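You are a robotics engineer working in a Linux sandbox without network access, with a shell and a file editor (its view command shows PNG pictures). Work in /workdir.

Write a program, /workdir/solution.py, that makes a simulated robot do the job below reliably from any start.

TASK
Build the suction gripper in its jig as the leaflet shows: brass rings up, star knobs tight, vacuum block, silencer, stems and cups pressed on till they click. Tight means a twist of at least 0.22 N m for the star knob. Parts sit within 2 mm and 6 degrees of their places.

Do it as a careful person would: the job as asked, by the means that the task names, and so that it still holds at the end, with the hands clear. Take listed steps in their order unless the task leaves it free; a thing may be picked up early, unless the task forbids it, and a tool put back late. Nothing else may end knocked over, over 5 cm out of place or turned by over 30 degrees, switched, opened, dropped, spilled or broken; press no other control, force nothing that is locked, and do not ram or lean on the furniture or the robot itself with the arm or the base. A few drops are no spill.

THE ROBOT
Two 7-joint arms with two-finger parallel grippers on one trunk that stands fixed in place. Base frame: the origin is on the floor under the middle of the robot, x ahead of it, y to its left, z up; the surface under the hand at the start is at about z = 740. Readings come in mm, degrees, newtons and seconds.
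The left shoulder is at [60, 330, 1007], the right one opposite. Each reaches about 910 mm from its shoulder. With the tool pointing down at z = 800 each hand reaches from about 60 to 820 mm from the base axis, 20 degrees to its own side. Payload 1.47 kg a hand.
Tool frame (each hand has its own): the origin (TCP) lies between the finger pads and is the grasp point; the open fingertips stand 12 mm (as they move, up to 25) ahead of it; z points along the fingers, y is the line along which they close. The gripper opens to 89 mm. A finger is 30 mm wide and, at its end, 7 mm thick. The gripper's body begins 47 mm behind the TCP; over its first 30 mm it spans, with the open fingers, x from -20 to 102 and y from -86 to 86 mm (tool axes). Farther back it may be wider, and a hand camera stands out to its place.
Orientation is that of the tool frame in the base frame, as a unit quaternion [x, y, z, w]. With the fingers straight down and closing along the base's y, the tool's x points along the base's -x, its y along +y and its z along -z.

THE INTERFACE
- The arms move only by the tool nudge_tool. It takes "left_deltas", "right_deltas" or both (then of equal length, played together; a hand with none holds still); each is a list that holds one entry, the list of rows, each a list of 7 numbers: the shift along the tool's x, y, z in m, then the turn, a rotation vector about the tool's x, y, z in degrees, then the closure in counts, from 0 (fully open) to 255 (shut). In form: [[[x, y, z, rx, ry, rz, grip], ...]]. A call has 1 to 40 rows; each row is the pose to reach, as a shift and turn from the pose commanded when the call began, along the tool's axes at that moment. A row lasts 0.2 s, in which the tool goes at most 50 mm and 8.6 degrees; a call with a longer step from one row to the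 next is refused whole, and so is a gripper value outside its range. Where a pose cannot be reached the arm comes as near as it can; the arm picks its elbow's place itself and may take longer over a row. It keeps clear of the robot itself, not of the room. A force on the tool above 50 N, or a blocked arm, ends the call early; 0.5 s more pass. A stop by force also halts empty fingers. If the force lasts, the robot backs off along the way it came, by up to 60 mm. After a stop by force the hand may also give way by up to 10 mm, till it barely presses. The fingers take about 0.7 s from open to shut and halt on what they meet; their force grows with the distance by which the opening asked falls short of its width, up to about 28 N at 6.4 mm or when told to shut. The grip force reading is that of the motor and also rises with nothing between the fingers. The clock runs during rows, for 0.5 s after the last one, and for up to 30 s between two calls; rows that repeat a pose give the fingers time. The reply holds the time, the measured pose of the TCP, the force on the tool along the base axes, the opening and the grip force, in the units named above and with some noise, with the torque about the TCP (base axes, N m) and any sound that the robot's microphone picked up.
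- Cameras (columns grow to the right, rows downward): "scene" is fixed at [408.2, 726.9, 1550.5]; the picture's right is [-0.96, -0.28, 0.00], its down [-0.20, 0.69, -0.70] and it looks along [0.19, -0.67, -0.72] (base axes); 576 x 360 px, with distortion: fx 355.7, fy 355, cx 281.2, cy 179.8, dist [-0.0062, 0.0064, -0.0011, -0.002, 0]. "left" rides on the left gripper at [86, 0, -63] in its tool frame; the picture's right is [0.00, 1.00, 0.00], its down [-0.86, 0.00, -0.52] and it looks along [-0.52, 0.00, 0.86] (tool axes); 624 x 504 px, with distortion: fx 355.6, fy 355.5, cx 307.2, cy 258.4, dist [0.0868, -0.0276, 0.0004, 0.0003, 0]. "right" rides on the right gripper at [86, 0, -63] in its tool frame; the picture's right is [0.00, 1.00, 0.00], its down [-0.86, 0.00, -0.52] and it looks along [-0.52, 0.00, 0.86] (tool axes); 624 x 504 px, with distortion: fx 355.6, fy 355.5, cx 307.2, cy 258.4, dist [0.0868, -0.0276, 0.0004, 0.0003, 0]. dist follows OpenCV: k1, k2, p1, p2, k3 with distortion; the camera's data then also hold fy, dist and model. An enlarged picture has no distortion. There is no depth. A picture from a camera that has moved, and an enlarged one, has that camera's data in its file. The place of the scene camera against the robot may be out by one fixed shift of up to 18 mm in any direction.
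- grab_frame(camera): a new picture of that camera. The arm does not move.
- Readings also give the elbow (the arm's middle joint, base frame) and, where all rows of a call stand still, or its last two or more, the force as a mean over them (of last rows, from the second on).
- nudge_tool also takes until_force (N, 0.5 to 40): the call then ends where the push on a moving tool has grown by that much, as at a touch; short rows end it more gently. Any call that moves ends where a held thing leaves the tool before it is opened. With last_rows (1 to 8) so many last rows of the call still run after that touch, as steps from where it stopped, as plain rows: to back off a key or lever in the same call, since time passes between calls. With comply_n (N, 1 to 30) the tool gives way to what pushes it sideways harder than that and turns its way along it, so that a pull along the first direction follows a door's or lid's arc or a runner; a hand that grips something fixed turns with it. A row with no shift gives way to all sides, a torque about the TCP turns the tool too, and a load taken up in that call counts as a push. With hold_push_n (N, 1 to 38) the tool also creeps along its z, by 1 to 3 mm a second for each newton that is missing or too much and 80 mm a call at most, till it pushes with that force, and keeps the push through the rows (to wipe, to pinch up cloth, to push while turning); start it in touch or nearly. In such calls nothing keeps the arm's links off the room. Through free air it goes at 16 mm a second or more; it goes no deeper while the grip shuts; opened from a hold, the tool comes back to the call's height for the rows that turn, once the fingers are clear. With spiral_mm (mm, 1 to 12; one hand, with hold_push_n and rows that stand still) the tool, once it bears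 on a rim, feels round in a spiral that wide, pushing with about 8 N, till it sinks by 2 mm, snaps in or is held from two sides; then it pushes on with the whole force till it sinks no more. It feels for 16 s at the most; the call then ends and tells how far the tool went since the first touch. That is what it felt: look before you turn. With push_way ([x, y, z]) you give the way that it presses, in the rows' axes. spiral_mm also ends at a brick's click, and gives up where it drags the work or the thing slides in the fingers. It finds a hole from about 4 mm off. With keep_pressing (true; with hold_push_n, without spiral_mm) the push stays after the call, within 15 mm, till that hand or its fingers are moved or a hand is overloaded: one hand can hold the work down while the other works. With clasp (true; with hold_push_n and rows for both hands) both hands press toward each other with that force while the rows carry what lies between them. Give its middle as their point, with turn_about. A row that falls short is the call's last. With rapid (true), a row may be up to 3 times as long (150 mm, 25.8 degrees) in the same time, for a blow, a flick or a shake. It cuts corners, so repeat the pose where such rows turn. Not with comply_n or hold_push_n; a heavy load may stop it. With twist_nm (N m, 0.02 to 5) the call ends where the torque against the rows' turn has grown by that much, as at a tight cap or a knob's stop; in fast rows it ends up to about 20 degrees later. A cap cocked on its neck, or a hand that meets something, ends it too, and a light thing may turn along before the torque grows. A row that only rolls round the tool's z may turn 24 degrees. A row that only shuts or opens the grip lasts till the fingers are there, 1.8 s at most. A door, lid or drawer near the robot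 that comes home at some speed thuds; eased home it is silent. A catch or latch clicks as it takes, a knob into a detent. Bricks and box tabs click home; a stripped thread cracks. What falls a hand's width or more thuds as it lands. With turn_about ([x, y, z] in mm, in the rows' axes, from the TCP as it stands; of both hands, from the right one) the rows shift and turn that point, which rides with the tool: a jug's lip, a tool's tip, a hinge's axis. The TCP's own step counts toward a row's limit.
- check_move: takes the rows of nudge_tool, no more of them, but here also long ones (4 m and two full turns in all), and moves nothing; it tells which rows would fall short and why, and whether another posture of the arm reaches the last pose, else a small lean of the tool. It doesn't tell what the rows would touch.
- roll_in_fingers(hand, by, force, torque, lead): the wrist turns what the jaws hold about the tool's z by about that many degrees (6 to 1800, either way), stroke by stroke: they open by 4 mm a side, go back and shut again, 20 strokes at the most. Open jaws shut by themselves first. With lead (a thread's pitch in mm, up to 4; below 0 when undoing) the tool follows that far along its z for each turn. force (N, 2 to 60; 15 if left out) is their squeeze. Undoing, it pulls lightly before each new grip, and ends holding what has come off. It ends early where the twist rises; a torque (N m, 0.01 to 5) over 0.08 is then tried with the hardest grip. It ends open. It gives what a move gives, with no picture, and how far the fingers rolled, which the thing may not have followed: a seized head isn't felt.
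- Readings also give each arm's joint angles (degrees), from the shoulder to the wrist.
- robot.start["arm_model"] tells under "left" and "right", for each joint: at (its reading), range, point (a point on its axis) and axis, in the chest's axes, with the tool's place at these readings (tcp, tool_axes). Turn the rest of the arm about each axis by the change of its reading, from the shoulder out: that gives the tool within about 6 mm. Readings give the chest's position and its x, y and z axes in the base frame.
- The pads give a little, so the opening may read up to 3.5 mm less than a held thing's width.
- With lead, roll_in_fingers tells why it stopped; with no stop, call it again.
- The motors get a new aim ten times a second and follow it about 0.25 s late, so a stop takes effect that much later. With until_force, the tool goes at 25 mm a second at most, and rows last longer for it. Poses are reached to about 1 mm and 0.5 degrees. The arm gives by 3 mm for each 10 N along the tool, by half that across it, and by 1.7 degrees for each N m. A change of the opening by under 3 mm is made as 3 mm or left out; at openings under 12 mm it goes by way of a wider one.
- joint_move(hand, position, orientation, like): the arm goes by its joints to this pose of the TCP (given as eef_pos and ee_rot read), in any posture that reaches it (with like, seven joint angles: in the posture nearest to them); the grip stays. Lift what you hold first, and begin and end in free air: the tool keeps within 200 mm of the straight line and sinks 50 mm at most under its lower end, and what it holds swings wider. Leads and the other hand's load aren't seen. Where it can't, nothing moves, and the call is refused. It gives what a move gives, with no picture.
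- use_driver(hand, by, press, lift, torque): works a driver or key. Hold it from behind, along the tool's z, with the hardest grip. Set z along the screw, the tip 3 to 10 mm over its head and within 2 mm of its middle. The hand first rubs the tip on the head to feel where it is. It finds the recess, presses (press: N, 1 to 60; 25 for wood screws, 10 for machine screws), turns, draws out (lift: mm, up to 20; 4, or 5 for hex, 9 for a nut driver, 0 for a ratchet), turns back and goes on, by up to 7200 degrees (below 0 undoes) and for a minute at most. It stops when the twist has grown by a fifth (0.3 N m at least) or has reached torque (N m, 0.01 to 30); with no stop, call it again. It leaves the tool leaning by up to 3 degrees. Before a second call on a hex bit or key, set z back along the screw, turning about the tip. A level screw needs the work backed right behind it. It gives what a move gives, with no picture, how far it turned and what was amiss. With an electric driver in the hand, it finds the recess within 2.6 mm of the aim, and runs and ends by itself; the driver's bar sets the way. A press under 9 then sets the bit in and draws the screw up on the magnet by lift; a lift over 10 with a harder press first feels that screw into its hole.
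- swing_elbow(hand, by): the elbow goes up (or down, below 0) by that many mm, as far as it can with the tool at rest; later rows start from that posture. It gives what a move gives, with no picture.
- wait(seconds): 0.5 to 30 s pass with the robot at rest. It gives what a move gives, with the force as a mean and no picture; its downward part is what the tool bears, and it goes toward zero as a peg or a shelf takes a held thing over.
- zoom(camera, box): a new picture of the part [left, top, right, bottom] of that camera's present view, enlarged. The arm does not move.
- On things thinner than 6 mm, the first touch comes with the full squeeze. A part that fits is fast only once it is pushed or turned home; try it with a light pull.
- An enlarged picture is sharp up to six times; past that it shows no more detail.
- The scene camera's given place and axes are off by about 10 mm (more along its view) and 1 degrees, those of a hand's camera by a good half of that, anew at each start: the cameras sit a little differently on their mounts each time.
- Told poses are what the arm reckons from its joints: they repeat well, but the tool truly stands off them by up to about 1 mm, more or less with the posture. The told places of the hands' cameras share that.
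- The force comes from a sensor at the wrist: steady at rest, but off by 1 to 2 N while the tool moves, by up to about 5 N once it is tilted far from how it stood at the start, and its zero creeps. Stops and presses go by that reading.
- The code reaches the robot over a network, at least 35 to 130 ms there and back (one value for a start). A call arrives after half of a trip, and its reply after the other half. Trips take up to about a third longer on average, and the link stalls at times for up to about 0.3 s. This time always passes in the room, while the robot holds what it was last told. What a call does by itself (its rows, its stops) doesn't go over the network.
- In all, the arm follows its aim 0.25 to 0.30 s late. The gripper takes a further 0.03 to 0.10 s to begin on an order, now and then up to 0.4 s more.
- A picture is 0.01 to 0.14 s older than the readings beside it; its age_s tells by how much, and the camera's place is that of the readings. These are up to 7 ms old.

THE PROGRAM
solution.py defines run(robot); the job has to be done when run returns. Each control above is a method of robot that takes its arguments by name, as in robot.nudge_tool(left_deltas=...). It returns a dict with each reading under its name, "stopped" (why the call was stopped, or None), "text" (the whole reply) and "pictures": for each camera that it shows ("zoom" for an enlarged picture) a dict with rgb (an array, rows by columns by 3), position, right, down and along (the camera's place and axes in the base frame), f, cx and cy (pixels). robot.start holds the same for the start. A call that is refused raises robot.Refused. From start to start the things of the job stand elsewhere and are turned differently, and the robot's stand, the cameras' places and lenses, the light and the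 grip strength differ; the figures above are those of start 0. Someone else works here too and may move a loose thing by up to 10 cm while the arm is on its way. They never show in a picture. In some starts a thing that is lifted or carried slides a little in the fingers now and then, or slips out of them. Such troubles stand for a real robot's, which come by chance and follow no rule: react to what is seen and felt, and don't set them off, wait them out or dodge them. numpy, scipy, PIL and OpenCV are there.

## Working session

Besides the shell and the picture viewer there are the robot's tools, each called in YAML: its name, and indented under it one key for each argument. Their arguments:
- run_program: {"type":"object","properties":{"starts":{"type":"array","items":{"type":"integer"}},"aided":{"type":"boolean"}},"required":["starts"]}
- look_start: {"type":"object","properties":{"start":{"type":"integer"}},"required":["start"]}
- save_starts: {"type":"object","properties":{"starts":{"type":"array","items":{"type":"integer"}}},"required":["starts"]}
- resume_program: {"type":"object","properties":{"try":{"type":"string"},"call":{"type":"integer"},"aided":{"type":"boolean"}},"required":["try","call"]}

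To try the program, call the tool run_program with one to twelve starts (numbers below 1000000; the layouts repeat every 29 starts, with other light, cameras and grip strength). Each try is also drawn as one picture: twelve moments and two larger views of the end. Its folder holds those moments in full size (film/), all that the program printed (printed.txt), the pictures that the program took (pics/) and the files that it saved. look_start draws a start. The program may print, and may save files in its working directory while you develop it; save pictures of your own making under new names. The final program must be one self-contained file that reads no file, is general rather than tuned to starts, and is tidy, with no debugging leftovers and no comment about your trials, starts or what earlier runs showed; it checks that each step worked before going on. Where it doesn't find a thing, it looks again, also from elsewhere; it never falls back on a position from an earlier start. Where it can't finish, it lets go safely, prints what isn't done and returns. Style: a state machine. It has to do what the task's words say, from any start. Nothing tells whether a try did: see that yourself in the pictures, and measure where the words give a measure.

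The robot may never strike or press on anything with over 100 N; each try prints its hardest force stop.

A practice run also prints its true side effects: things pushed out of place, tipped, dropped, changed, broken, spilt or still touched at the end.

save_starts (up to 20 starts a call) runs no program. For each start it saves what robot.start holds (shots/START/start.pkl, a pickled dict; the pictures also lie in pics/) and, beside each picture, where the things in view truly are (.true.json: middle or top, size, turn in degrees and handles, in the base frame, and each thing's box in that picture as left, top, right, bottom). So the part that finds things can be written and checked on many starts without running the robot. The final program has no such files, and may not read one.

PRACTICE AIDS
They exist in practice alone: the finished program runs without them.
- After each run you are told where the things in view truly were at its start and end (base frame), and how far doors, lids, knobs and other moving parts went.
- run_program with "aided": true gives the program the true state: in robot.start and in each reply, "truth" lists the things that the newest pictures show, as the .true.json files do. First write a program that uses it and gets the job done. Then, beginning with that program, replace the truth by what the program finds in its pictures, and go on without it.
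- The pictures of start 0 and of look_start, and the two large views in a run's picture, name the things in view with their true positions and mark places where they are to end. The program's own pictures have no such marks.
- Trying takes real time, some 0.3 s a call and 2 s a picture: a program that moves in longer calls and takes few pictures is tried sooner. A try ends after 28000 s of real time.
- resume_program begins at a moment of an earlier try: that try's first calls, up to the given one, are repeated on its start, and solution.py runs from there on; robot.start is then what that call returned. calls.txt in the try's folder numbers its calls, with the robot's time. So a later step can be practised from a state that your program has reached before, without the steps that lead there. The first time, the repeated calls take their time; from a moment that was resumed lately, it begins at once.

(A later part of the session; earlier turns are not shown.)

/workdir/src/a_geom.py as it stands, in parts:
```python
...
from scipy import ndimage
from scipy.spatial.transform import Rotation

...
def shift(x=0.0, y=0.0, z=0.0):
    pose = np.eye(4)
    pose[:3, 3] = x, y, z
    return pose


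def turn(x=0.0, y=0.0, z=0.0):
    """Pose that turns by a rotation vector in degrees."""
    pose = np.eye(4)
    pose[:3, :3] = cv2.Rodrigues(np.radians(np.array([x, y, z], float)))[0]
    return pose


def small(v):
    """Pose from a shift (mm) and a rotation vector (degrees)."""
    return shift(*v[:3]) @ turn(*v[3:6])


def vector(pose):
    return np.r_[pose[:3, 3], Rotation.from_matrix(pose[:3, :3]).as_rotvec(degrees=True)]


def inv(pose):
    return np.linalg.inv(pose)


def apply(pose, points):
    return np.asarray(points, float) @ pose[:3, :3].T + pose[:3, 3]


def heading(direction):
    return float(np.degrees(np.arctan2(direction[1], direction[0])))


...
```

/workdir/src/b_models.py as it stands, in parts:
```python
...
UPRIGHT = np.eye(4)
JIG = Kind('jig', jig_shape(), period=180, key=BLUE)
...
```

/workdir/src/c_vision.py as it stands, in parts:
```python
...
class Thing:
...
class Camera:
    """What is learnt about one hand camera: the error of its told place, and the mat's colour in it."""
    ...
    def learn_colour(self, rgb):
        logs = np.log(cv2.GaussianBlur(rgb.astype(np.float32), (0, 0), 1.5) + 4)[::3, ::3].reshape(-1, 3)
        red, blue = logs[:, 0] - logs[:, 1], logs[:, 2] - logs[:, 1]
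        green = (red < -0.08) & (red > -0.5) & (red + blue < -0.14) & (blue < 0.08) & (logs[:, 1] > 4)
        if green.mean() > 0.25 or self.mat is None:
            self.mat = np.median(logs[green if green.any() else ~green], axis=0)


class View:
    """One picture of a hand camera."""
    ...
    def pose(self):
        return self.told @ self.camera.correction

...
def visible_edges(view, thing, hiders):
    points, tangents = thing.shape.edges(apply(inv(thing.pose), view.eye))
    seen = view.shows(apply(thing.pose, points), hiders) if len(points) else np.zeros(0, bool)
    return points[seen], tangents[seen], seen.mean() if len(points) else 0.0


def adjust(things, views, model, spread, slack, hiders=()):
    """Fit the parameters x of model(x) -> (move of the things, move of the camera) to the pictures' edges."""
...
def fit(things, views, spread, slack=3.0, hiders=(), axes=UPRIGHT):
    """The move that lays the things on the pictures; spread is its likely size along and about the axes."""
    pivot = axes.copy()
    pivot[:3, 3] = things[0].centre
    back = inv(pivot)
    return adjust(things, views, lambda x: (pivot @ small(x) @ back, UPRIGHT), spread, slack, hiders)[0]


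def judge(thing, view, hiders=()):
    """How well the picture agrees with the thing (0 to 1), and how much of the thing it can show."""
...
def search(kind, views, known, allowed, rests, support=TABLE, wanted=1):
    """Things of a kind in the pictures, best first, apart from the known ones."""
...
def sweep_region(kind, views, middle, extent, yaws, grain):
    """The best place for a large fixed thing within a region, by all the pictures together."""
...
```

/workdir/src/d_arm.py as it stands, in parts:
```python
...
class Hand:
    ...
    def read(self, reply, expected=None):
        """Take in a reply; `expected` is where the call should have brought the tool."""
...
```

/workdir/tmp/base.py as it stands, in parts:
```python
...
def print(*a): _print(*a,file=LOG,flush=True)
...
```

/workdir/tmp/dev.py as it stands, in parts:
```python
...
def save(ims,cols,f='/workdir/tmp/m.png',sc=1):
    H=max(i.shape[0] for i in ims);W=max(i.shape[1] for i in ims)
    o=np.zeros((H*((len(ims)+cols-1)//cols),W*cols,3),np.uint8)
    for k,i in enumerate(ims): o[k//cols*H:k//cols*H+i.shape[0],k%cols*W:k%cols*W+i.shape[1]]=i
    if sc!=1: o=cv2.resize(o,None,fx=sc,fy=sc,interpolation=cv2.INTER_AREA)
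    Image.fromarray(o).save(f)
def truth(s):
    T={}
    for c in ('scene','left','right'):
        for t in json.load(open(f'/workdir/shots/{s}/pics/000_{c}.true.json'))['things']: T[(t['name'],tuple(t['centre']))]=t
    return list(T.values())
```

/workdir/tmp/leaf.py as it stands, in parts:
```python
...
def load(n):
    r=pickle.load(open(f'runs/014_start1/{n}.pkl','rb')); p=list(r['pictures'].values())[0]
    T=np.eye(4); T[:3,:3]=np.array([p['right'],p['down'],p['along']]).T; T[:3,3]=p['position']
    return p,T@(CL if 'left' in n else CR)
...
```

```bash
cd /workdir; cat src/d_arm.py; cat tmp/hook.py tmp/e6.py tmp/dev.py
```

```text
# ------------------------------------------------------------------ arms

SHOULDER = {'left': np.array([60.0, 330.0, 1007.0]), 'right': np.array([60.0, -330.0, 1007.0])}
SPIN = {'left': -1, 'right': 1}
LINKS = np.array([(0, 0, 0), (0, 0, 0), (0, 0, 0), (52.5, 0, 293), (-77.5, 0, 342.5), (0, 0, 0), (-76, 0, 97)])
FLANGE = shift(z=149.8) @ turn(z=180)
JOINT_LOW = np.array([-175, -116, -175, -3, -175, -95, -175])
JOINT_HIGH = np.array([175, 118, 175, 181, 175, 178, 175])
FULL_OPENING = 88.9


def solve_arm(side, poses, swivel=0.0):
    """Joint angles for tool poses, with the elbow swung outward by `swivel`, and the room left to the limits."""
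    poses = np.asarray(poses).reshape(-1, 4, 4)
    shoulder, spin, z = SHOULDER[side], SPIN[side], poses[:, :3, 2]
    upper, lower = np.linalg.norm(LINKS[3]), np.linalg.norm(LINKS[4])
    base = poses[:, :3, 3] - (LINKS[6, 2] + FLANGE[2, 3]) * z
    wrist = base - 38 * unit(base - shoulder)
    for _ in range(14):
        reach, line, before = np.linalg.norm(wrist - shoulder, axis=1), unit(wrist - shoulder), wrist
        span = np.clip(reach, 60, upper + lower - 0.01)
        above = unit(UP - line * line[:, 2:])
        bend = above * np.cos(np.radians(swivel)) - spin * np.cross(above, line) * np.sin(np.radians(swivel))
        along = (upper ** 2 - lower ** 2 + span ** 2) / (2 * span)
        elbow = shoulder + line * along[:, None] + bend * np.sqrt(np.maximum(upper ** 2 - along ** 2, 0))[:, None]
        axis4, way = np.cross(bend, line), unit(wrist - elbow)
        axis5 = (way * LINKS[4, 2] - np.cross(axis4, way) * LINKS[4, 0]) / lower
        axis6 = unit(np.cross(axis5, z))
        offset = np.cross(axis6, z)
        wrist = base - LINKS[6, 0] * offset
    way = unit(elbow - shoulder)
    axis3 = (way * LINKS[3, 2] - np.cross(axis4, way) * LINKS[3, 0]) / upper
    lean = np.where(dot(axis3, line * [1, 1, 0]) > 0, 1, -1)
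    azimuth = np.arctan2(lean * axis3[:, 1], lean * axis3[:, 0])
    axis2 = np.c_[-np.sin(azimuth), np.cos(azimuth), 0 * azimuth]

    def angle(a, b, axis):
        return np.degrees(np.arctan2(dot(np.cross(a, b), axis), dot(a, b)))

    joints = np.c_[spin * np.degrees(azimuth), angle(UP, axis3, axis2), spin * angle(axis2, axis4, axis3),
                   (angle(axis3, axis5, axis4) + 90) % 360 - 90, spin * angle(axis4, axis6, axis5),
                   angle(axis5, z, axis6), spin * angle(offset, -poses[:, :3, 0], z)]
    room = np.minimum(joints - JOINT_LOW, JOINT_HIGH - joints).min(1)
    room = np.minimum.reduce([room, (648 - reach) / 1.5, (reach - 205) / 2, joints[:, 5] - 5])
    return joints, np.where(np.linalg.norm(wrist - before, axis=1) < 0.5, room, -1)


def arm_frames(side, joints):
    """The tool's pose, the elbow and the wrist at these joint angles."""
    pose, origins = shift(*SHOULDER[side]), []
    for i, (link, angle) in enumerate(zip(LINKS, joints)):
        pose = pose @ shift(*link) @ (turn(y=angle) if i % 2 else turn(z=SPIN[side] * angle))
        origins.append(pose[:3, 3])
    return pose @ FLANGE, origins[3], origins[5]


def pointing(position, way, camera_side):
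    """The tool pose with the fingers along `way` and the camera toward `camera_side`."""
    z = unit(way)
    y = unit(np.cross(z, camera_side))
    pose = shift(*position)
    pose[:3, :3] = np.array([np.cross(y, z), y, z]).T
    return pose


def raised(pose, height):
    return shift(z=height) @ pose


class Setback(Exception):
    """A step did not go as planned."""


class Dropped(Setback):
    """The held part is no longer between the fingers."""


class Hand:
    """One arm: its readings, the pose that it was last told to reach, and its camera."""

    def __init__(self, robot, side):
        self.robot, self.side = robot, side
        self.camera = Camera()
        self.bias = np.zeros(3)
        self.closure = 0.0
        self.held = None
        self.aim = None
        self.read(robot.start)
        self.first_view = self.view_of(robot.start['pictures'][side])

    def read(self, reply, expected=None):
        """Take in a reply; `expected` is where the call should have brought the tool."""
        side = self.side
        self.pose = shift(*(np.array(reply[side + '_eef_pos']) + self.bias))
        self.pose[:3, :3] = Rotation.from_quat(reply[side + '_ee_rot']).as_matrix()
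        self.joints = np.array(reply[side + '_joint angles'])
        self.force = np.array(reply[side + '_force'])
        self.opening = reply[side + '_opening']
        self.stopped = reply['stopped'] or ''
        self.text = reply['text']
        miss = None if expected is None or self.stopped else vector(inv(expected) @ self.pose)
        if miss is None or np.linalg.norm(miss) > 2.5:
            self.aim = self.pose.copy()
        else:
            self.aim = expected @ small(0.25 * miss)

    def heard(self, *sounds):
        lines = [line for line in self.text.splitlines() if line.startswith('heard')]
        return any(sound in line for line in lines for sound in sounds)

    def check_hold(self):
        if self.held and (self.opening < self.held.least_opening or 'left the tool' in self.stopped):
            raise Dropped('a part slipped out of the fingers')

    def follow(self, poses, **options):
        """Run the tool through poses that lie one row apart; says whether it got to the end."""
        for start in range(0, len(poses), 40):
            chunk, back = poses[start:start + 40], inv(self.aim)
            rows = [[*(vector(back @ pose) * [1e-3, 1e-3, 1e-3, 1, 1, 1]).tolist(), self.closure] for pose in chunk]
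            self.read(self.robot.nudge_tool(**{self.side + '_deltas': [rows]}, **options), chunk[-1])
            self.check_hold()
            if self.stopped:
                return False
        return True

    def glide(self, goal, speed=150.0, **options):
        """Move in a straight line, at so many mm a second."""
        way = vector(inv(self.aim) @ goal)
        count = int(max(1, np.ceil(np.linalg.norm(way[:3]) / (0.2 * speed)), np.ceil(np.linalg.norm(way[3:]) / 8)))
        return self.follow([self.aim @ small(way * min(i / count, 1)) for i in range(1, count + 2)], **options)

    def jump(self, goal, joints):
        """Move by the joints, into the given posture."""
        try:
            reply = self.robot.joint_move(hand=self.side, position=(goal[:3, 3] - self.bias).tolist(), like=joints.tolist(),
                                          orientation=Rotation.from_matrix(goal[:3, :3]).as_quat().tolist())
        except self.robot.Refused:
            return False
        self.read(reply, goal)
        self.check_hold()
        return not self.stopped

    def aim_fingers(self, opening):
        """Set the opening that the next rows ask for."""
        self.closure = float(np.clip(255 * (1 - opening / FULL_OPENING), 0, 255))

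    def move_fingers(self, opening):
        self.aim_fingers(opening)
        self.follow([self.aim] * 2)

    def view_of(self, picture):
        view = View(picture, self.camera, self.opening)
        change = view.tool[:3, 3] - self.pose[:3, 3]
        if np.linalg.norm(change) < 4:
            self.bias += change
            self.pose, self.aim = shift(*change) @ self.pose, shift(*change) @ self.aim
        if 'dist' in picture:
            self.camera.learn_colour(view.rgb)
        return view

    def look(self):
        return self.view_of(self.robot.grab_frame(camera=self.side)['pictures'][self.side])

    def zoom(self, view, point, size):
        """An enlarged picture, `size` mm high, of a point that the view shows."""
        local = apply(inv(view.pose), point)
        frame = np.array(view.rgb.shape[1::-1])
        half = np.clip(size / 2 * view.focal[0] / local[2], frame[1] / 12, frame[1] / 2 - 1) * frame / frame[1]
        middle = np.clip(view.pixels(local), half, frame - half)
        box = [int(edge) for edge in (*(middle - half), *(middle + half))]
        return self.view_of(self.robot.zoom(camera=self.side, box=box)['pictures']['zoom'])


# ---- development hooks (not part of the final program)
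import pickle as _pk, time as _tm
np.set_printoptions(suppress=True,precision=1,linewidth=220)
_LOG=open('log.txt','w'); _N=[0]; _T0=_tm.time()
def log(*a): __builtins__['print'](*a,file=_LOG,flush=True) if isinstance(__builtins__,dict) else __builtins__.print(*a,file=_LOG,flush=True)
_vo=Hand.view_of
def _view_of(self,p):
    b=self.bias.copy(); v=_vo(self,p); v.number=_N[0]
    ok,enc=cv2.imencode('.webp',p['rgb'],[cv2.IMWRITE_WEBP_QUALITY,101])
    _pk.dump(dict(pic={k:x for k,x in p.items() if k!='rgb'},enc=enc,side=self.side,opening=self.opening,pose=self.pose,bias=self.bias.copy(),corr=self.camera.correction,mat=self.camera.mat,joints=self.joints),open(f'v{_N[0]:03d}.pkl','wb'))
    log('   view',_N[0],self.side,'zoom' if 'dist' not in p else '','bias',self.bias); _N[0]+=1
    return v
Hand.view_of=_view_of
_rd=Hand.read
def _read(self,r,expected=None):
    _rd(self,r,expected)
    import sys
    fr=sys._getframe(1); names=[]
    while fr and len(names)<4:
        names.append(fr.f_code.co_name); fr=fr.f_back
    extra=[l for l in r['text'].split('\n') if not l.startswith(('time_s','left','right','chest','truth','stops so far'))]
    extra=' '.join(extra).replace("; the commanded pose now lies on the row's line, as far along as the tool got",'').replace('the force on the tool changed by as much as was asked','TOUCH')
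    e='' if expected is None else f'err {(self.pose-expected)[:3,3]}'
    log(r['time_s'],self.side[0],'<'.join(n for n in names if n not in('follow','glide')),self.pose[:3,3],e,'F',self.force,'op',self.opening,'J',self.joints.round().astype(int),extra)
Hand.read=_read
def go(h,T):
    q,room=solve_arm(h.side,T); ok=h.jump(T,q[0])
    if not ok or room[0]<3: log('FAILED',room,T[:3,3])
def overhead(x,y):
    cam=shift(x,y,TABLE+410); cam[:3,:3]=np.array([[0,-1,0],[-1,0,0],[0,0,-1.]]).T
    return cam@inv(MOUNT)
def run(robot):
    H={s:Hand(robot,s) for s in ('left','right')}
    anyw=lambda P:(P[:,0]>200)&(P[:,0]<1000)&(abs(P[:,1])<700)
    jig=max((t for h in H.values() for t in search(JIG,[h.first_view],[],anyw,[UPRIGHT])),key=lambda t:t.quality)
    J=jig.pose[:3,3]
    go(H['left'],overhead(380,450))
    for side,ys in (('right',(0,-215,-430)),('left',(20,230,440))):
        h=H[side]; out=unit((J-SHOULDER[side])*[1,1,0]); way=unit(0.27*out-UP)
        T=pointing(J-245*way,way,out)
        for roll in (-135,-45,45,135):
            go(h,T@turn(z=roll)); h.look()
        for y in ys:
            go(h,overhead(J[0]+10,J[1]+y)); h.look()
        if side=='right': go(h,overhead(380,-450))
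import sys,glob,pickle,json,time,os
from PIL import Image
for _f in sorted(glob.glob('/workdir/src/[a-z]_*.py')):
    exec(compile(open(_f).read(),_f,'exec'))
np.set_printoptions(suppress=True,precision=2,linewidth=200)
def loadview(f,cams):
    r=pickle.load(open(f,'rb')); p=list(r['pictures'].values())[0]
    v=View(p,cams[r['side']],r['tool'][2]); v.r=r; v.name=os.path.basename(f)[:-4]; v.side=r['side']
    if 'dist' in p: v.camera.learn_colour(v.rgb)
    return v
def startviews(s,cams):
    d=pickle.load(open(f'/workdir/shots/{s}/start.pkl','rb')); out=[]
    for c in ('left','right'):
        v=View(d['pictures'][c],cams[c],d[c+'_opening']); v.camera.learn_colour(v.rgb); v.side=c; v.name='start'+c; out.append(v)
    return out
def draw(v,things,sc=1,im=None):
    im=cv2.resize(v.rgb if im is None else im,None,fx=sc,fy=sc,interpolation=cv2.INTER_LINEAR)
    for t in things:
        P,Tn,_=visible_edges(v,t,[o for o in things if o is not t])
        if len(P)<3: continue
        M=inv(v.pose)@t.pose
        tol=max(1.0, 0.5*v.focal[0]/np.linalg.norm(apply(M,t.shape.centre)))
        _,_,off,w=match_edges(v,M,P,Tn,tol)
        for (a,b),o,k in zip((v.pixels(apply(M,P))+.5)*sc-.5,off,w):
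            im[int(round(b)),int(round(a))]=(0,255,0) if abs(o)<tol and k>0 else (255,0,255)
    return im
PAL={MAT:(0,110,0),DARK:(40,40,90),GREY:(170,170,170),CREAM:(255,255,180),YELLOW:(255,255,0),ORANGE:(255,130,0),RED:(255,0,0),BLUE:(0,80,255)}
def classes(v,dist=400):
    L=v.level(dist,1.2); im=np.zeros((*L.colours.shape,3),np.uint8)
    for b,c in PAL.items(): im[(L.colours&b)>0]=c
    im[~L.valid]=(90,0,90); return im
def save(ims,cols,f='/workdir/tmp/m.png',sc=1):
    H=max(i.shape[0] for i in ims);W=max(i.shape[1] for i in ims)
    o=np.zeros((H*((len(ims)+cols-1)//cols),W*cols,3),np.uint8)
    for k,i in enumerate(ims): o[k//cols*H:k//cols*H+i.shape[0],k%cols*W:k%cols*W+i.shape[1]]=i
    if sc!=1: o=cv2.resize(o,None,fx=sc,fy=sc,interpolation=cv2.INTER_AREA)
    Image.fromarray(o).save(f)
def truth(s):
    T={}
    for c in ('scene','left','right'):
        for t in json.load(open(f'/workdir/shots/{s}/pics/000_{c}.true.json'))['things']: T[(t['name'],tuple(t['centre']))]=t
    return list(T.values())
```

View /workdir/start0/pics/000_scene.png

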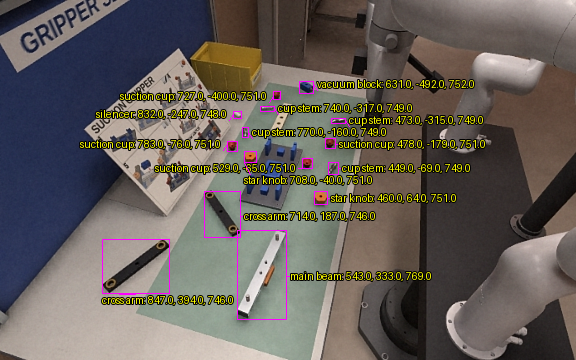

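```bash
cd /workdir; cat >> tmp/dev.py <<'EOF'
def loadv(f,cams):
    r=pickle.load(open(f,'rb')); p=dict(r['pic']); p['rgb']=cv2.imdecode(r['enc'],1)
    v=View(p,cams[r['side']],r['opening']); v.r=r; v.name=os.path.basename(f)[:-4]; v.side=r['side']
    if 'dist' in p: v.camera.learn_colour(v.rgb)
    return v
def loadrun(d,idx=None):
    cams={'left':Camera(),'right':Camera()}
    fs=sorted(glob.glob(d+'/v*.pkl'))
    if idx is not None: fs=[fs[i] for i in idx]
    return cams,[loadv(f,cams) for f in fs]
EOF
cat > tmp/t3.py <<'EOF'
exec(open('/workdir/tmp/dev.py').read())
cams,V=loadrun('/workdir/runs/015_start3')
save([v.rgb for v in V],4,sc=0.62)
for t in truth(3): print(t['name'],t['centre'],t.get('size'),t.get('turn'), [k for k in t if k not in('name','centre','size','turn')])
EOF
python3 tmp/t3.py; cat runs/015_start3/log.txt | cut -c1-170 | head -40
```

```text
main beam [438.0, -61.0, 769.0] [230.0, 36.0, 58.0] None ['yaw', 'tilt', 'foot_top_z', 'box']
cross arm [530.0, -34.0, 746.0] [25.0, 170.0, 12.0] None ['yaw', 'tilt', 'foot_top_z', 'box']
cross arm [724.0, 300.0, 746.0] [25.0, 170.0, 12.0] None ['yaw', 'tilt', 'foot_top_z']
cup stem [584.0, -354.0, 749.0] [18.0, 18.0, 49.0] None ['yaw', 'tilt', 'foot_top_z', 'box']
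suction cup [497.0, -431.0, 751.0] [30.0, 30.0, 22.0] None ['yaw', 'tilt', 'foot_top_z', 'box']
cup stem [765.0, -100.0, 749.0] [18.0, 18.0, 49.0] None ['yaw', 'tilt', 'foot_top_z']
suction cup [536.0, -257.0, 751.0] [30.0, 30.0, 22.0] None ['yaw', 'tilt', 'foot_top_z', 'box']
star knob [764.0, 22.0, 751.0] [38.0, 38.0, 22.0] None ['yaw', 'tilt', 'foot_top_z', 'box']
cup stem [462.0, -256.0, 749.0] [18.0, 18.0, 49.0] None ['yaw', 'tilt', 'foot_top_z', 'box']
suction cup [435.0, -329.0, 751.0] [30.0, 30.0, 22.0] None ['yaw', 'tilt', 'foot_top_z', 'box']
cup stem [506.0, -333.0, 749.0] [18.0, 18.0, 49.0] None ['yaw', 'tilt', 'foot_top_z', 'box']
suction cup [751.0, -194.0, 751.0] [30.0, 30.0, 22.0] None ['yaw', 'tilt', 'foot_top_z', 'box']
star knob [520.0, 337.0, 751.0] [38.0, 38.0, 22.0] None ['yaw', 'tilt', 'foot_top_z']
vacuum block [611.0, -544.0, 752.0] [60.0, 26.0, 24.0] None ['yaw', 'tilt', 'foot_top_z', 'box']
silencer [705.0, -385.0, 748.0] [16.0, 16.0, 38.0] None ['yaw', 'tilt', 'foot_top_z', 'box']
0.0 l __init__<run<<module><_run_code [ 458.8   60.6 1010.6]  F [0. 0. 0.] op 88.9 J [  29    1    5  109    0   70 -146] 
   view 0 left  bias [ 0.2 -0.5  1. ]
0.0 r __init__<run<<module><_run_code [ 444.2 -346.6 1076.9]  F [0. 0. 0.] op 88.9 J [-60 -28  44 117  19  85 159] 
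   view 1 right  bias [-0.2 -0.5  0. ]
8.7 l jump<go<run<<module> [ 338.7  450.1 1051.5] err [-0.3  0.1 -0.1] F [-0.4 -0.7  0.2] op 88.9 J [-36 -60   1 157  21  58 -42] 
15.2 r jump<go<run<<module> [ 559.5 -125.4  975.7] err [-0.5 -0.2 -0.4] F [ 0.1 -0.4  0. ] op 88.9 J [  20    3    3  117    0   46 -135] 
   view 2 right  bias [-0.2 -0.  -0. ]
18.1 r jump<go<run<<module> [ 560.3 -124.8  976.2] err [0.3 0.3 0.1] F [ 0.2 -0.1  0.2] op 88.9 J [ 21   3   1 117   0  45 -45] 
   view 3 right  bias [-0.2 -0.3 -0.1]
20.9 r jump<go<run<<module> [ 560.1 -125.   976.3] err [0.1 0.2 0.1] F [-0.1 -0.5  0.6] op 88.9 J [ 23   3   0 117   0  45  45] 
   view 4 right  bias [ 0.1 -0.8 -0.2]
23.7 r jump<go<run<<module> [ 560.  -125.2  976.4] err [-0.  -0.   0.3] F [ 0.2 -0.3  0.2] op 88.9 J [ 24   3  -2 117   0  45 135] 
   view 5 right  bias [-0.2 -0.9  0. ]
26.6 r jump<go<run<<module> [ 588.4 -100.5 1051.4] err [ 0.3  0.4 -0.2] F [ 0.  -1.  -0.1] op 88.9 J [ 25   0   2 114 -21  40  40] 
   view 6 right  bias [-0.  -0.6  0.2]
29.2 r jump<go<run<<module> [ 588.8 -315.4 1051.1] err [ 0.7  0.6 -0.5] F [-0.1 -0.8  0.3] op 88.9 J [  3 -11  -1 127  -2  33   3] 
   view 7 right  bias [ 0.1 -0.4 -0.1]
31.1 r jump<go<run<<module> [ 588.3 -530.4 1052.2] err [0.2 0.6 0.6] F [ 0.  -1.2  0.2] op 88.9 J [-21  -3  -3 117  20  38 -37] 
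   view 8 right  bias [ 0.1 -0.6 -0.2]
34.1 r jump<go<run<<module> [ 339.3 -450.2 1052.1] err [ 0.3 -0.2  0.5] F [ 0.2 -1.   0.1] op 88.9 J [-36 -59   1 157  22  58 -42] 
38.4 l jump<go<run<<module> [568.7 -62.7 976. ] err [ 0.1 -0.7 -0.1] F [-0.4 -0.5  0.5] op 88.9 J [ 37  22   1  91  -1  51 135] 
   view 9 left  bias [ 0.2 -0.3  1.1]
41.3 l jump<go<run<<module> [568.1 -62.1 975.6] err [-0.4 -0.1 -0.5] F [-1.3  0.2  0.3] op 88.9 J [37 22  1 91  0 52 45] 
   view 10 left  bias [ 0.8 -0.4  0.7]
44.1 l jump<go<run<<module> [568.5 -61.6 976.1] err [-0.   0.4 -0. ] F [-0.7 -0.5  0.4] op 88.9 J [ 36  22   1  91  -1  52 -45] 
   view 11 left  bias [ 0.5 -1.1  1.2]
47.0 l jump<go<run<<module> [568.7 -61.8 976. ] err [ 0.2  0.2 -0.1] F [-0.6 -0.6  0. ] op 88.9 J [  34   22    5   92   -2   51 -133] 
   view 12 left  bias [ 0.4 -0.6  1.3]
51.9 l jump<go<run<<module> [ 587.8  -81.  1051.5] err [-0.3  0.  -0.1] F [-0.8 -1.   0.3] op 88.9 J [ 44  21   0  86 -26  53  56] 
   view 13 left  bias [ 0.8 -0.9  1.2]
54.4 l jump<go<run<<module> [ 588.5  127.4 1052. ] err [ 0.4 -1.6  0.4] F [-0.7 -0.7  0.3] op 88.9 J [ 30  -3  -6 117 -20  38  37] 
   view 14 left  bias [ 0.5 -0.5  1.1]
56.3 l jump<go<run<<module> [ 588.1  337.8 1051.2] err [ 0.  -1.2 -0.4] F [-0.4 -1.3  0.2] op 88.9 J [  0 -11   0 128   1  33  -1] 
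   view 15 left  bias [ 0.9 -0.6  1.7]
```

View /workdir/tmp/m.png

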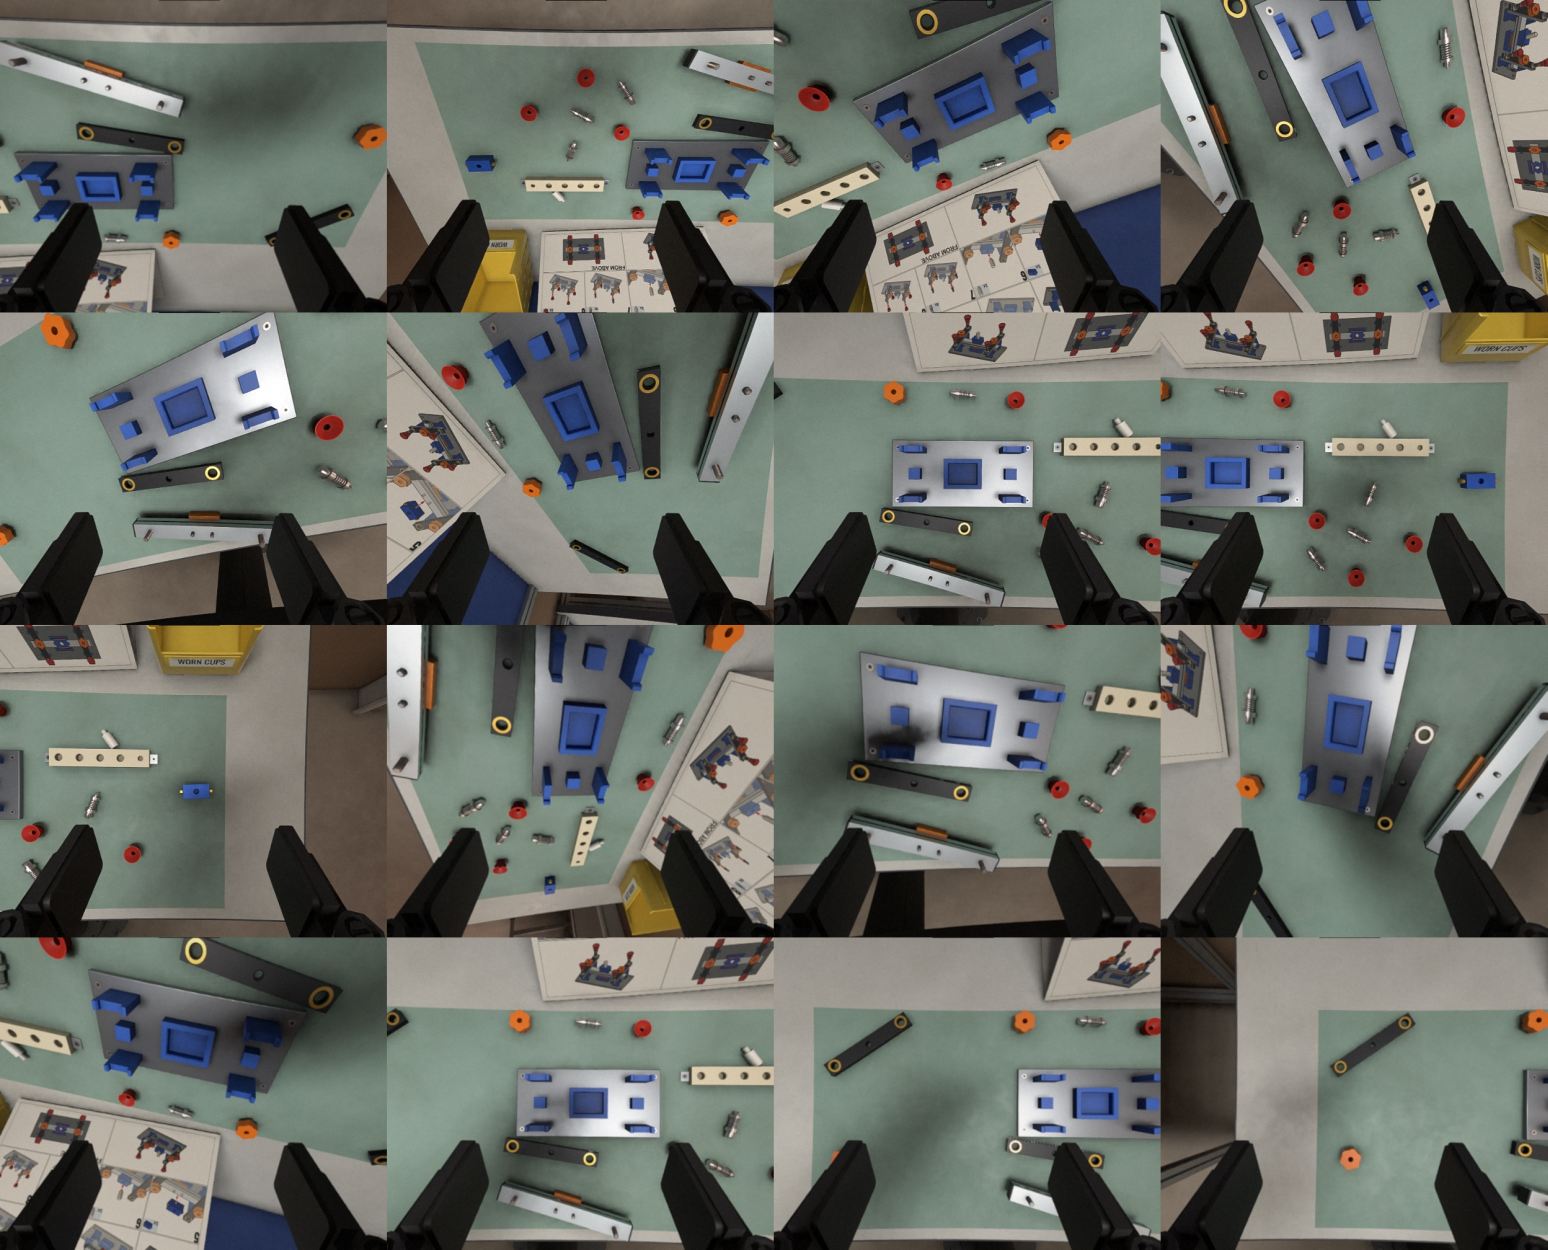

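```bash
cd /workdir; cat >> src/c_vision.py <<'EOF'


def calibrate(camera, views, jig):
    """Learn how a camera truly sits on its hand from pictures of the jig; gives the jig's place."""
    def model(x):
        return jig.pose @ shift(x[6], x[7], x[8]) @ turn(z=x[9]) @ inv(jig.pose), small(x)

    def errors(x):
        move, correction = model(x)
        gaps = [apply(inv(view.pose @ correction) @ move @ jig.pose, corners) - seen for view, seen in sightings]
        return np.r_[np.ravel(gaps), x / spread]

    spread = np.array([6, 6, 6, 1, 1, 1, 20, 20, 0.3, 3.0])
    corners, sightings = np.array([(x, y, 20) for x in (-50, 50) for y in (-100, 100)]), []
    for view in views:
        rough = sweep_region(JIG, [view], jig.pose[:3, 3], (30, 30), heading(jig.pose[:, 0]) + np.arange(-4, 5, 2), 2.0)
        rough.pose = fit([rough], [view], (4, 4, 6, 1, 1, 2), 4.0) @ rough.pose
        if judge(rough, view)[0] > 0.45:
            sightings.append((view, apply(inv(view.pose) @ rough.pose, corners)))
    if len(sightings) < 3:
        return Thing(JIG, jig.pose, 0.0)
    move, correction = model(least_squares(errors, np.zeros(10), loss='soft_l1').x)
    for slack in (3.0, 1.5):
        jig, camera.correction = Thing(JIG, move @ jig.pose), camera.correction @ correction
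        move, correction = adjust([jig], views, model, spread, slack)
    jig, camera.correction = Thing(JIG, move @ jig.pose), camera.correction @ correction
    jig.quality = float(np.median([judge(jig, view)[0] for view in views]))
    return jig
EOF
sed -i 's/^from scipy.spatial.transform import Rotation/from scipy.optimize import least_squares\nfrom scipy.spatial.transform import Rotation/' src/a_geom.py
cat > tmp/t4.py <<'EOF'
exec(open('/workdir/tmp/dev.py').read())
anyw=lambda P:(P[:,0]>200)&(P[:,0]<1000)&(abs(P[:,1])<700)
for s in map(int,sys.argv[1:]):
    cams,V=loadrun(f'/workdir/runs/015_start{s}')
    t0=time.time()
    jig=max((t for v in V[:2] for t in search(JIG,[v],[],anyw,[UPRIGHT])),key=lambda t:t.quality)
    out={}
    for side,vs in (('right',V[2:7]),('left',V[9:14])):
        j=calibrate(cams[side],vs,jig); out[side]=(cams[side].correction,j.pose)
        print(s,side,'corr',vector(cams[side].correction),'jig',vector(j.pose)[[0,1,2,5]],'q %.2f'%j.quality,'t %.1f'%(time.time()-t0))
        res=[]
        for v in [u for u in V if u.side==side]:
            if visible_edges(v,j,[])[2]<0.7: continue
            m=fit([j],[v],(2,2,0.01,0.01,0.01,1),2.0)
            res.append((v.name,(apply(m,j.centre)-j.centre)[:2].round(2).tolist()))
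        print('    ',res)
    pickle.dump(out,open(f'/workdir/tmp/cal{s}.pkl','wb'))
EOF
python3 tmp/t4.py 0 1 2 3 4 > tmp/o1 & python3 tmp/t4.py 5 6 7 8 9 > tmp/o2; wait; cat tmp/o1 tmp/o2
```

```text
0 right corr [ 0.66 -4.34 -7.45  0.84  0.13  0.13] jig [619.91  -0.14 739.68  -0.24] q 0.90 t 6.6
     [('v001', [2.12, -0.9]), ('v002', [0.17, -0.03]), ('v003', [0.02, 0.29]), ('v004', [-0.09, -0.02]), ('v005', [-0.02, -0.08]), ('v006', [0.04, 0.01]), ('v007', [1.35, 0.47])]
0 left corr [-4.43  1.56 -0.35 -0.61  0.18 -0.15] jig [621.09  -0.64 740.98  -0.15] q 0.91 t 8.6
     [('v000', [-0.96, -0.89]), ('v009', [-0.06, 0.06]), ('v010', [-0.08, -0.17]), ('v011', [0.1, 0.07]), ('v012', [-0.2, 0.06]), ('v013', [0.13, 0.01]), ('v014', [-0.38, 0.02])]
1 right corr [-2.13  4.09 -7.3   0.44  0.51  0.87] jig [469.62  50.04 740.57   0.11] q 0.85 t 6.6
     [('v002', [0.03, 0.08]), ('v003', [-0.18, -0.35]), ('v004', [0.24, 0.07]), ('v005', [-0.11, 0.05]), ('v006', [-0.05, 0.02]), ('v007', [-0.5, -0.34])]
1 left corr [-7.96  1.75  2.73  0.21  0.24 -0.19] jig [470.19  49.62 741.37   0.25] q 0.90 t 8.1
     [('v000', [0.09, 0.06]), ('v009', [-0.02, -0.05]), ('v010', [0.01, -0.03]), ('v011', [0.05, 0.03]), ('v012', [-0.07, 0.07]), ('v013', [0.02, -0.04]), ('v014', [0.68, -0.13])]
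2 right corr [ 1.57  1.34  0.36  0.44 -0.63  0.08] jig [469.46 -50.09 739.6   -0.35] q 0.91 t 7.1
     [('v001', [1.54, -0.9]), ('v002', [-0.09, -0.12]), ('v003', [-0.01, -0.04]), ('v004', [0.05, -0.07]), ('v005', [-0.01, 0.15]), ('v006', [0.07, 0.05]), ('v007', [1.0, 0.63])]
2 left corr [-2.83  2.46 -4.41 -0.14  0.42 -0.62] jig [468.42 -50.18 740.52  -0.02] q 0.92 t 9.2
     [('v000', [0.07, -0.17]), ('v009', [-0.09, 0.07]), ('v010', [0.02, -0.09]), ('v011', [-0.07, 0.04]), ('v012', [0.1, -0.02]), ('v013', [0.15, 0.02]), ('v014', [-0.29, -0.51])]
3 right corr [ 2.54  2.74 -7.77 -0.72  0.24 -0.22] jig [ 620.07 -100.51  739.33   -0.13] q 0.93 t 7.4
     [('v001', [0.88, 0.06]), ('v002', [0.08, 0.11]), ('v003', [-0.05, -0.02]), ('v004', [-0.01, 0.04]), ('v005', [-0.03, -0.16]), ('v006', [0.01, 0.04]), ('v007', [0.68, 0.15])]
3 left corr [ 0.59  4.5  -2.59  0.73  0.07 -0.56] jig [ 620.93 -100.95  740.2    -0.  ] q 0.90 t 9.2
     [('v000', [-0.44, 0.56]), ('v009', [-0.13, 0.1]), ('v010', [-0.0, -0.1]), ('v011', [-0.04, -0.09]), ('v012', [0.17, 0.07]), ('v013', [0.06, 0.05]), ('v014', [0.03, 0.19])]
4 right corr [ 0.75 -2.51 12.27  0.09 -0.39 -0.57] jig [ 470.54 -100.73  740.82    0.03] q 0.91 t 6.9
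     [('v002', [-0.09, -0.1]), ('v003', [0.05, -0.01]), ('v004', [0.0, 0.0]), ('v005', [0.0, 0.09]), ('v006', [0.02, 0.04]), ('v007', [-0.4, -0.23])]
4 left corr [-0.55 -2.36  1.41  0.78  0.03  0.36] jig [ 471.13 -100.11  740.68   -0.08] q 0.88 t 8.9
     [('v000', [-0.22, 0.0]), ('v009', [0.1, 0.15]), ('v010', [-0.11, 0.01]), ('v011', [0.05, -0.01]), ('v012', [-0.08, -0.08]), ('v013', [-0.01, -0.01]), ('v014', [-0.18, 0.35])]
5 right corr [-3.79  4.69  3.46  0.16  0.46 -0.15] jig [570.37  50.49 738.9   -0.12] q 0.92 t 6.3
     [('v001', [-0.49, -0.59]), ('v002', [-0.2, 0.04]), ('v003', [0.12, -0.07]), ('v004', [-0.08, 0.03]), ('v005', [0.13, -0.02]), ('v006', [-0.02, -0.01]), ('v007', [0.67, 0.34])]
5 left corr [-0.21  3.44  3.87 -0.02  0.59  0.43] jig [569.79  50.9  739.83   0.14] q 0.91 t 8.4
     [('v009', [-0.12, 0.09]), ('v010', [-0.02, -0.11]), ('v011', [0.02, -0.07]), ('v012', [0.08, 0.1]), ('v013', [0.05, 0.02]), ('v014', [0.68, -0.4])]
6 right corr [ 0.88 -1.8  -0.6   0.18  0.2  -0.28] jig [569.91 -49.6  739.57  -0.15] q 0.90 t 6.2
     [('v001', [0.05, -0.12]), ('v002', [-0.09, -0.03]), ('v003', [0.03, 0.05]), ('v004', [-0.0, -0.17]), ('v005', [0.11, 0.09]), ('v006', [-0.05, 0.07]), ('v007', [0.71, 0.1])]
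6 left corr [-4.62 -0.11 -7.54  0.18  0.55 -0.73] jig [568.92 -50.44 740.48  -0.04] q 0.91 t 8.0
     [('v000', [-0.71, -0.11]), ('v009', [0.02, 0.1]), ('v010', [-0.08, -0.04]), ('v011', [0.04, -0.07]), ('v012', [-0.01, -0.03]), ('v013', [0.02, 0.02]), ('v014', [0.68, 0.68])]
7 right corr [-4.61  6.13  3.19  0.35  0.48 -0.22] jig [569.92  -1.15 740.44   0.02] q 0.84 t 7.6
     [('v001', [-0.89, -0.16]), ('v002', [-0.26, -0.13]), ('v003', [0.2, 0.01]), ('v004', [-0.18, 0.14]), ('v005', [0.03, -0.1]), ('v006', [0.06, 0.04]), ('v007', [-0.39, -0.33])]
7 left corr [ 1.09 -3.29 -5.39 -0.47 -0.15  0.  ] jig [570.14   0.46 740.3    0.08] q 0.88 t 9.4
     [('v000', [-0.65, 0.62]), ('v009', [0.09, 0.16]), ('v010', [-0.13, -0.05]), ('v011', [0.01, 0.04]), ('v012', [-0.03, -0.18]), ('v013', [0.03, -0.03]), ('v014', [-0.26, -0.17])]
8 right corr [ 5.36  2.14  5.92 -0.39  0.08 -0.18] jig [569.42 -48.08 741.52   0.35] q 0.91 t 5.9
     [('v001', [0.99, -0.38]), ('v002', [0.04, -0.06]), ('v003', [-0.04, -0.11]), ('v004', [0.1, 0.08]), ('v005', [-0.17, -0.02]), ('v006', [0.06, 0.04]), ('v007', [-1.15, -0.72])]
8 left corr [ -2.85  -1.7  -15.7    0.28  -0.23  -0.09] jig [569.94 -48.3  741.5    0.19] q 0.88 t 7.9
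     [('v000', [0.53, 0.02]), ('v009', [-0.07, 0.07]), ('v010', [-0.05, -0.07]), ('v011', [0.04, -0.06]), ('v012', [0.05, 0.08]), ('v013', [0.05, 0.0]), ('v014', [0.64, 0.17])]
9 right corr [-0.75  1.38  0.19 -0.1   0.2  -0.56] jig [520.03  -0.41 740.22   0.42] q 0.91 t 7.3
     [('v001', [-1.42, 0.51]), ('v002', [-0.04, -0.02]), ('v003', [0.08, 0.08]), ('v004', [-0.13, 0.05]), ('v005', [0.04, -0.09]), ('v006', [0.02, 0.05]), ('v007', [-2.27, -0.3])]
9 left corr [ 3.42  2.19 -2.89 -0.82  0.04 -0.22] jig [519.38  -0.62 741.32  -0.02] q 0.93 t 9.4
     [('v000', [0.0, 0.46]), ('v009', [-0.08, 0.02]), ('v010', [0.07, -0.25]), ('v011', [0.01, 0.29]), ('v012', [-0.1, -0.01]), ('v013', [0.08, 0.02]), ('v014', [-1.05, 0.46])]
```

```bash
cd /workdir; sed -i 's/spread = np.array(\[6, 6, 6, 1, 1, 1, 20, 20, 0.3, 3.0\])/spread = np.array([6, 6, 6, 1, 1, 1, 20, 20, 0.01, 3.0])/' src/c_vision.py
python3 tmp/t4.py 0 1 2 3 4 > tmp/o1 & python3 tmp/t4.py 5 6 7 8 9 > tmp/o2; wait; cat tmp/o1 tmp/o2 | grep corr
python3 - <<'EOF'
exec(open('/workdir/tmp/dev.py').read())
for s in range(29):
    T=truth(s); print(s,sorted(set((t['name'][:4],t['centre'][2]) for t in T)))
EOF
```

```text
0 right corr [ 0.69 -4.63 -7.23  0.81  0.12  0.15] jig [619.98  -0.1  739.42  -0.26] q 0.90 t 6.2
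0 left corr [-4.57 -0.41  0.82 -0.83  0.21 -0.17] jig [621.51  -0.84 739.42  -0.12] q 0.91 t 8.1
1 right corr [-2.2   4.91 -7.84  0.52  0.53  0.82] jig [469.46  49.91 741.32   0.17] q 0.84 t 6.7
1 left corr [-7.96  1.69  2.77  0.2   0.24 -0.19] jig [470.21  49.61 741.32   0.25] q 0.90 t 8.6
2 right corr [ 1.6   0.48  0.96  0.35 -0.65  0.12] jig [469.65 -49.98 738.83  -0.39] q 0.91 t 7.4
2 left corr [-3.16  0.4  -3.16 -0.37  0.49 -0.64] jig [468.78 -50.46 738.83   0.03] q 0.91 t 9.3
3 right corr [ 2.51  3.02 -7.97 -0.69  0.25 -0.22] jig [ 620.01 -100.54  739.59   -0.12] q 0.92 t 6.9
3 left corr [ 0.44  3.78 -2.12  0.65  0.1  -0.56] jig [ 621.07 -101.04  739.59    0.  ] q 0.89 t 8.8
4 right corr [ 0.72 -2.36 12.15  0.1  -0.39 -0.57] jig [ 470.5  -100.75  740.96    0.03] q 0.91 t 6.6
4 left corr [-0.51 -2.04  1.19  0.82  0.02  0.36] jig [ 471.07 -100.06  740.96   -0.08] q 0.88 t 8.5
5 right corr [-3.81  5.21  3.11  0.21  0.47 -0.18] jig [570.25  50.42 739.39  -0.09] q 0.92 t 6.5
5 left corr [-0.33  2.99  4.2  -0.06  0.62  0.43] jig [569.9   50.84 739.39   0.14] q 0.91 t 8.5
6 right corr [ 0.77 -0.88 -1.29  0.27  0.23 -0.31] jig [569.69 -49.7  740.45  -0.11] q 0.90 t 6.9
6 left corr [-4.63 -0.15 -7.51  0.18  0.56 -0.74] jig [568.92 -50.44 740.45  -0.04] q 0.91 t 8.7
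7 right corr [-4.6   5.75  3.43  0.31  0.47 -0.19] jig [570.    -1.11 740.11   0.  ] q 0.85 t 7.4
7 left corr [ 1.08 -3.51 -5.25 -0.49 -0.14 -0.  ] jig [570.19   0.44 740.11   0.08] q 0.89 t 9.2
8 right corr [ 5.41  1.59  6.32 -0.45  0.06 -0.16] jig [569.56 -48.01 741.     0.32] q 0.91 t 5.9
8 left corr [ -2.91  -2.31 -15.3    0.22  -0.22  -0.1 ] jig [570.06 -48.37 741.     0.21] q 0.89 t 7.8
9 right corr [-0.78  1.32  0.23 -0.11  0.21 -0.55] jig [520.04  -0.4  740.18   0.42] q 0.91 t 6.8
9 left corr [ 3.24  0.82 -2.07 -0.97  0.08 -0.22] jig [519.66  -0.79 740.18  -0.01] q 0.92 t 8.6
0 [('cros', 746.0), ('cup ', 749.0), ('main', 769.0), ('sile', 748.0), ('star', 751.0), ('suct', 751.0), ('vacu', 752.0)]
1 [('cros', 746.0), ('cup ', 749.0), ('grip', 873.0), ('main', 769.0), ('sile', 748.0), ('star', 751.0), ('suct', 751.0), ('vacu', 752.0)]
2 [('cros', 746.0), ('cup ', 749.0), ('main', 769.0), ('sile', 748.0), ('star', 751.0), ('suct', 751.0), ('vacu', 752.0)]
3 [('cros', 746.0), ('cup ', 749.0), ('main', 769.0), ('sile', 748.0), ('star', 751.0), ('suct', 751.0), ('vacu', 752.0)]
4 [('cros', 746.0), ('cup ', 749.0), ('main', 769.0), ('sile', 748.0), ('star', 751.0), ('suct', 751.0), ('vacu', 752.0)]
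5 [('cros', 746.0), ('cup ', 749.0), ('main', 769.0), ('sile', 748.0), ('star', 751.0), ('suct', 751.0), ('vacu', 752.0)]
6 [('cros', 746.0), ('cup ', 749.0), ('grip', 873.0), ('main', 769.0), ('sile', 748.0), ('star', 751.0), ('suct', 751.0), ('vacu', 752.0)]
7 [('cros', 746.0), ('cup ', 749.0), ('main', 769.0), ('sile', 748.0), ('star', 751.0), ('suct', 751.0), ('vacu', 752.0)]
8 [('cros', 746.0), ('cup ', 749.0), ('main', 769.0), ('sile', 748.0), ('star', 751.0), ('suct', 751.0), ('vacu', 752.0)]
9 [('cros', 746.0), ('cup ', 749.0), ('main', 769.0), ('sile', 748.0), ('star', 751.0), ('suct', 751.0), ('vacu', 752.0)]
10 [('cros', 746.0), ('cup ', 749.0), ('main', 769.0), ('sile', 748.0), ('star', 751.0), ('suct', 751.0), ('vacu', 752.0)]
11 [('cros', 746.0), ('cup ', 749.0), ('grip', 873.0), ('main', 769.0), ('sile', 748.0), ('star', 751.0), ('suct', 751.0), ('vacu', 752.0)]
12 [('cros', 746.0), ('cup ', 749.0), ('main', 769.0), ('sile', 748.0), ('star', 751.0), ('suct', 751.0), ('vacu', 752.0)]
13 [('cros', 746.0), ('cup ', 749.0), ('main', 769.0), ('sile', 748.0), ('star', 751.0), ('suct', 751.0), ('vacu', 752.0)]
14 [('cros', 746.0), ('cup ', 749.0), ('grip', 873.0), ('main', 769.0), ('sile', 748.0), ('star', 751.0), ('suct', 751.0), ('vacu', 752.0)]
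15 [('cros', 746.0), ('cup ', 749.0), ('main', 769.0), ('sile', 748.0), ('star', 751.0), ('suct', 751.0), ('vacu', 752.0)]
16 [('cros', 746.0), ('cup ', 749.0), ('grip', 873.0), ('main', 769.0), ('sile', 748.0), ('star', 751.0), ('suct', 751.0), ('vacu', 752.0)]
17 [('cros', 746.0), ('cup ', 749.0), ('main', 769.0), ('sile', 748.0), ('star', 751.0), ('suct', 751.0), ('vacu', 752.0)]
18 [('cros', 746.0), ('cup ', 749.0), ('main', 769.0), ('sile', 748.0), ('star', 751.0), ('suct', 751.0), ('vacu', 752.0)]
19 [('cros', 746.0), ('cup ', 749.0), ('cup ', 751.0), ('main', 769.0), ('sile', 748.0), ('star', 751.0), ('suct', 751.0), ('vacu', 752.0)]
20 [('cros', 746.0), ('cup ', 749.0), ('grip', 873.0), ('main', 769.0), ('sile', 748.0), ('star', 751.0), ('suct', 751.0), ('vacu', 752.0)]
21 [('cros', 746.0), ('cup ', 749.0), ('main', 769.0), ('sile', 748.0), ('star', 751.0), ('suct', 751.0), ('vacu', 752.0)]
22 [('cros', 746.0), ('cup ', 749.0), ('main', 769.0), ('sile', 748.0), ('star', 751.0), ('suct', 751.0), ('vacu', 752.0)]
23 [('cros', 746.0), ('cup ', 749.0), ('grip', 873.0), ('main', 769.0), ('sile', 748.0), ('star', 751.0), ('suct', 751.0), ('vacu', 752.0)]
24 [('cros', 746.0), ('cup ', 749.0), ('main', 769.0), ('sile', 748.0), ('star', 751.0), ('suct', 751.0), ('vacu', 752.0)]
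25 [('cros', 746.0), ('cup ', 749.0), ('main', 769.0), ('sile', 748.0), ('star', 751.0), ('suct', 751.0), ('vacu', 752.0)]
26 [('cros', 746.0), ('cup ', 749.0), ('main', 769.0), ('sile', 748.0), ('star', 751.0), ('suct', 751.0), ('vacu', 752.0)]
27 [('cros', 746.0), ('cup ', 749.0), ('grip', 873.0), ('main', 769.0), ('sile', 748.0), ('star', 751.0), ('suct', 751.0), ('vacu', 752.0)]
28 [('cros', 746.0), ('cup ', 749.0), ('main', 769.0), ('sile', 748.0), ('star', 751.0), ('suct', 751.0), ('vacu', 752.0)]
```

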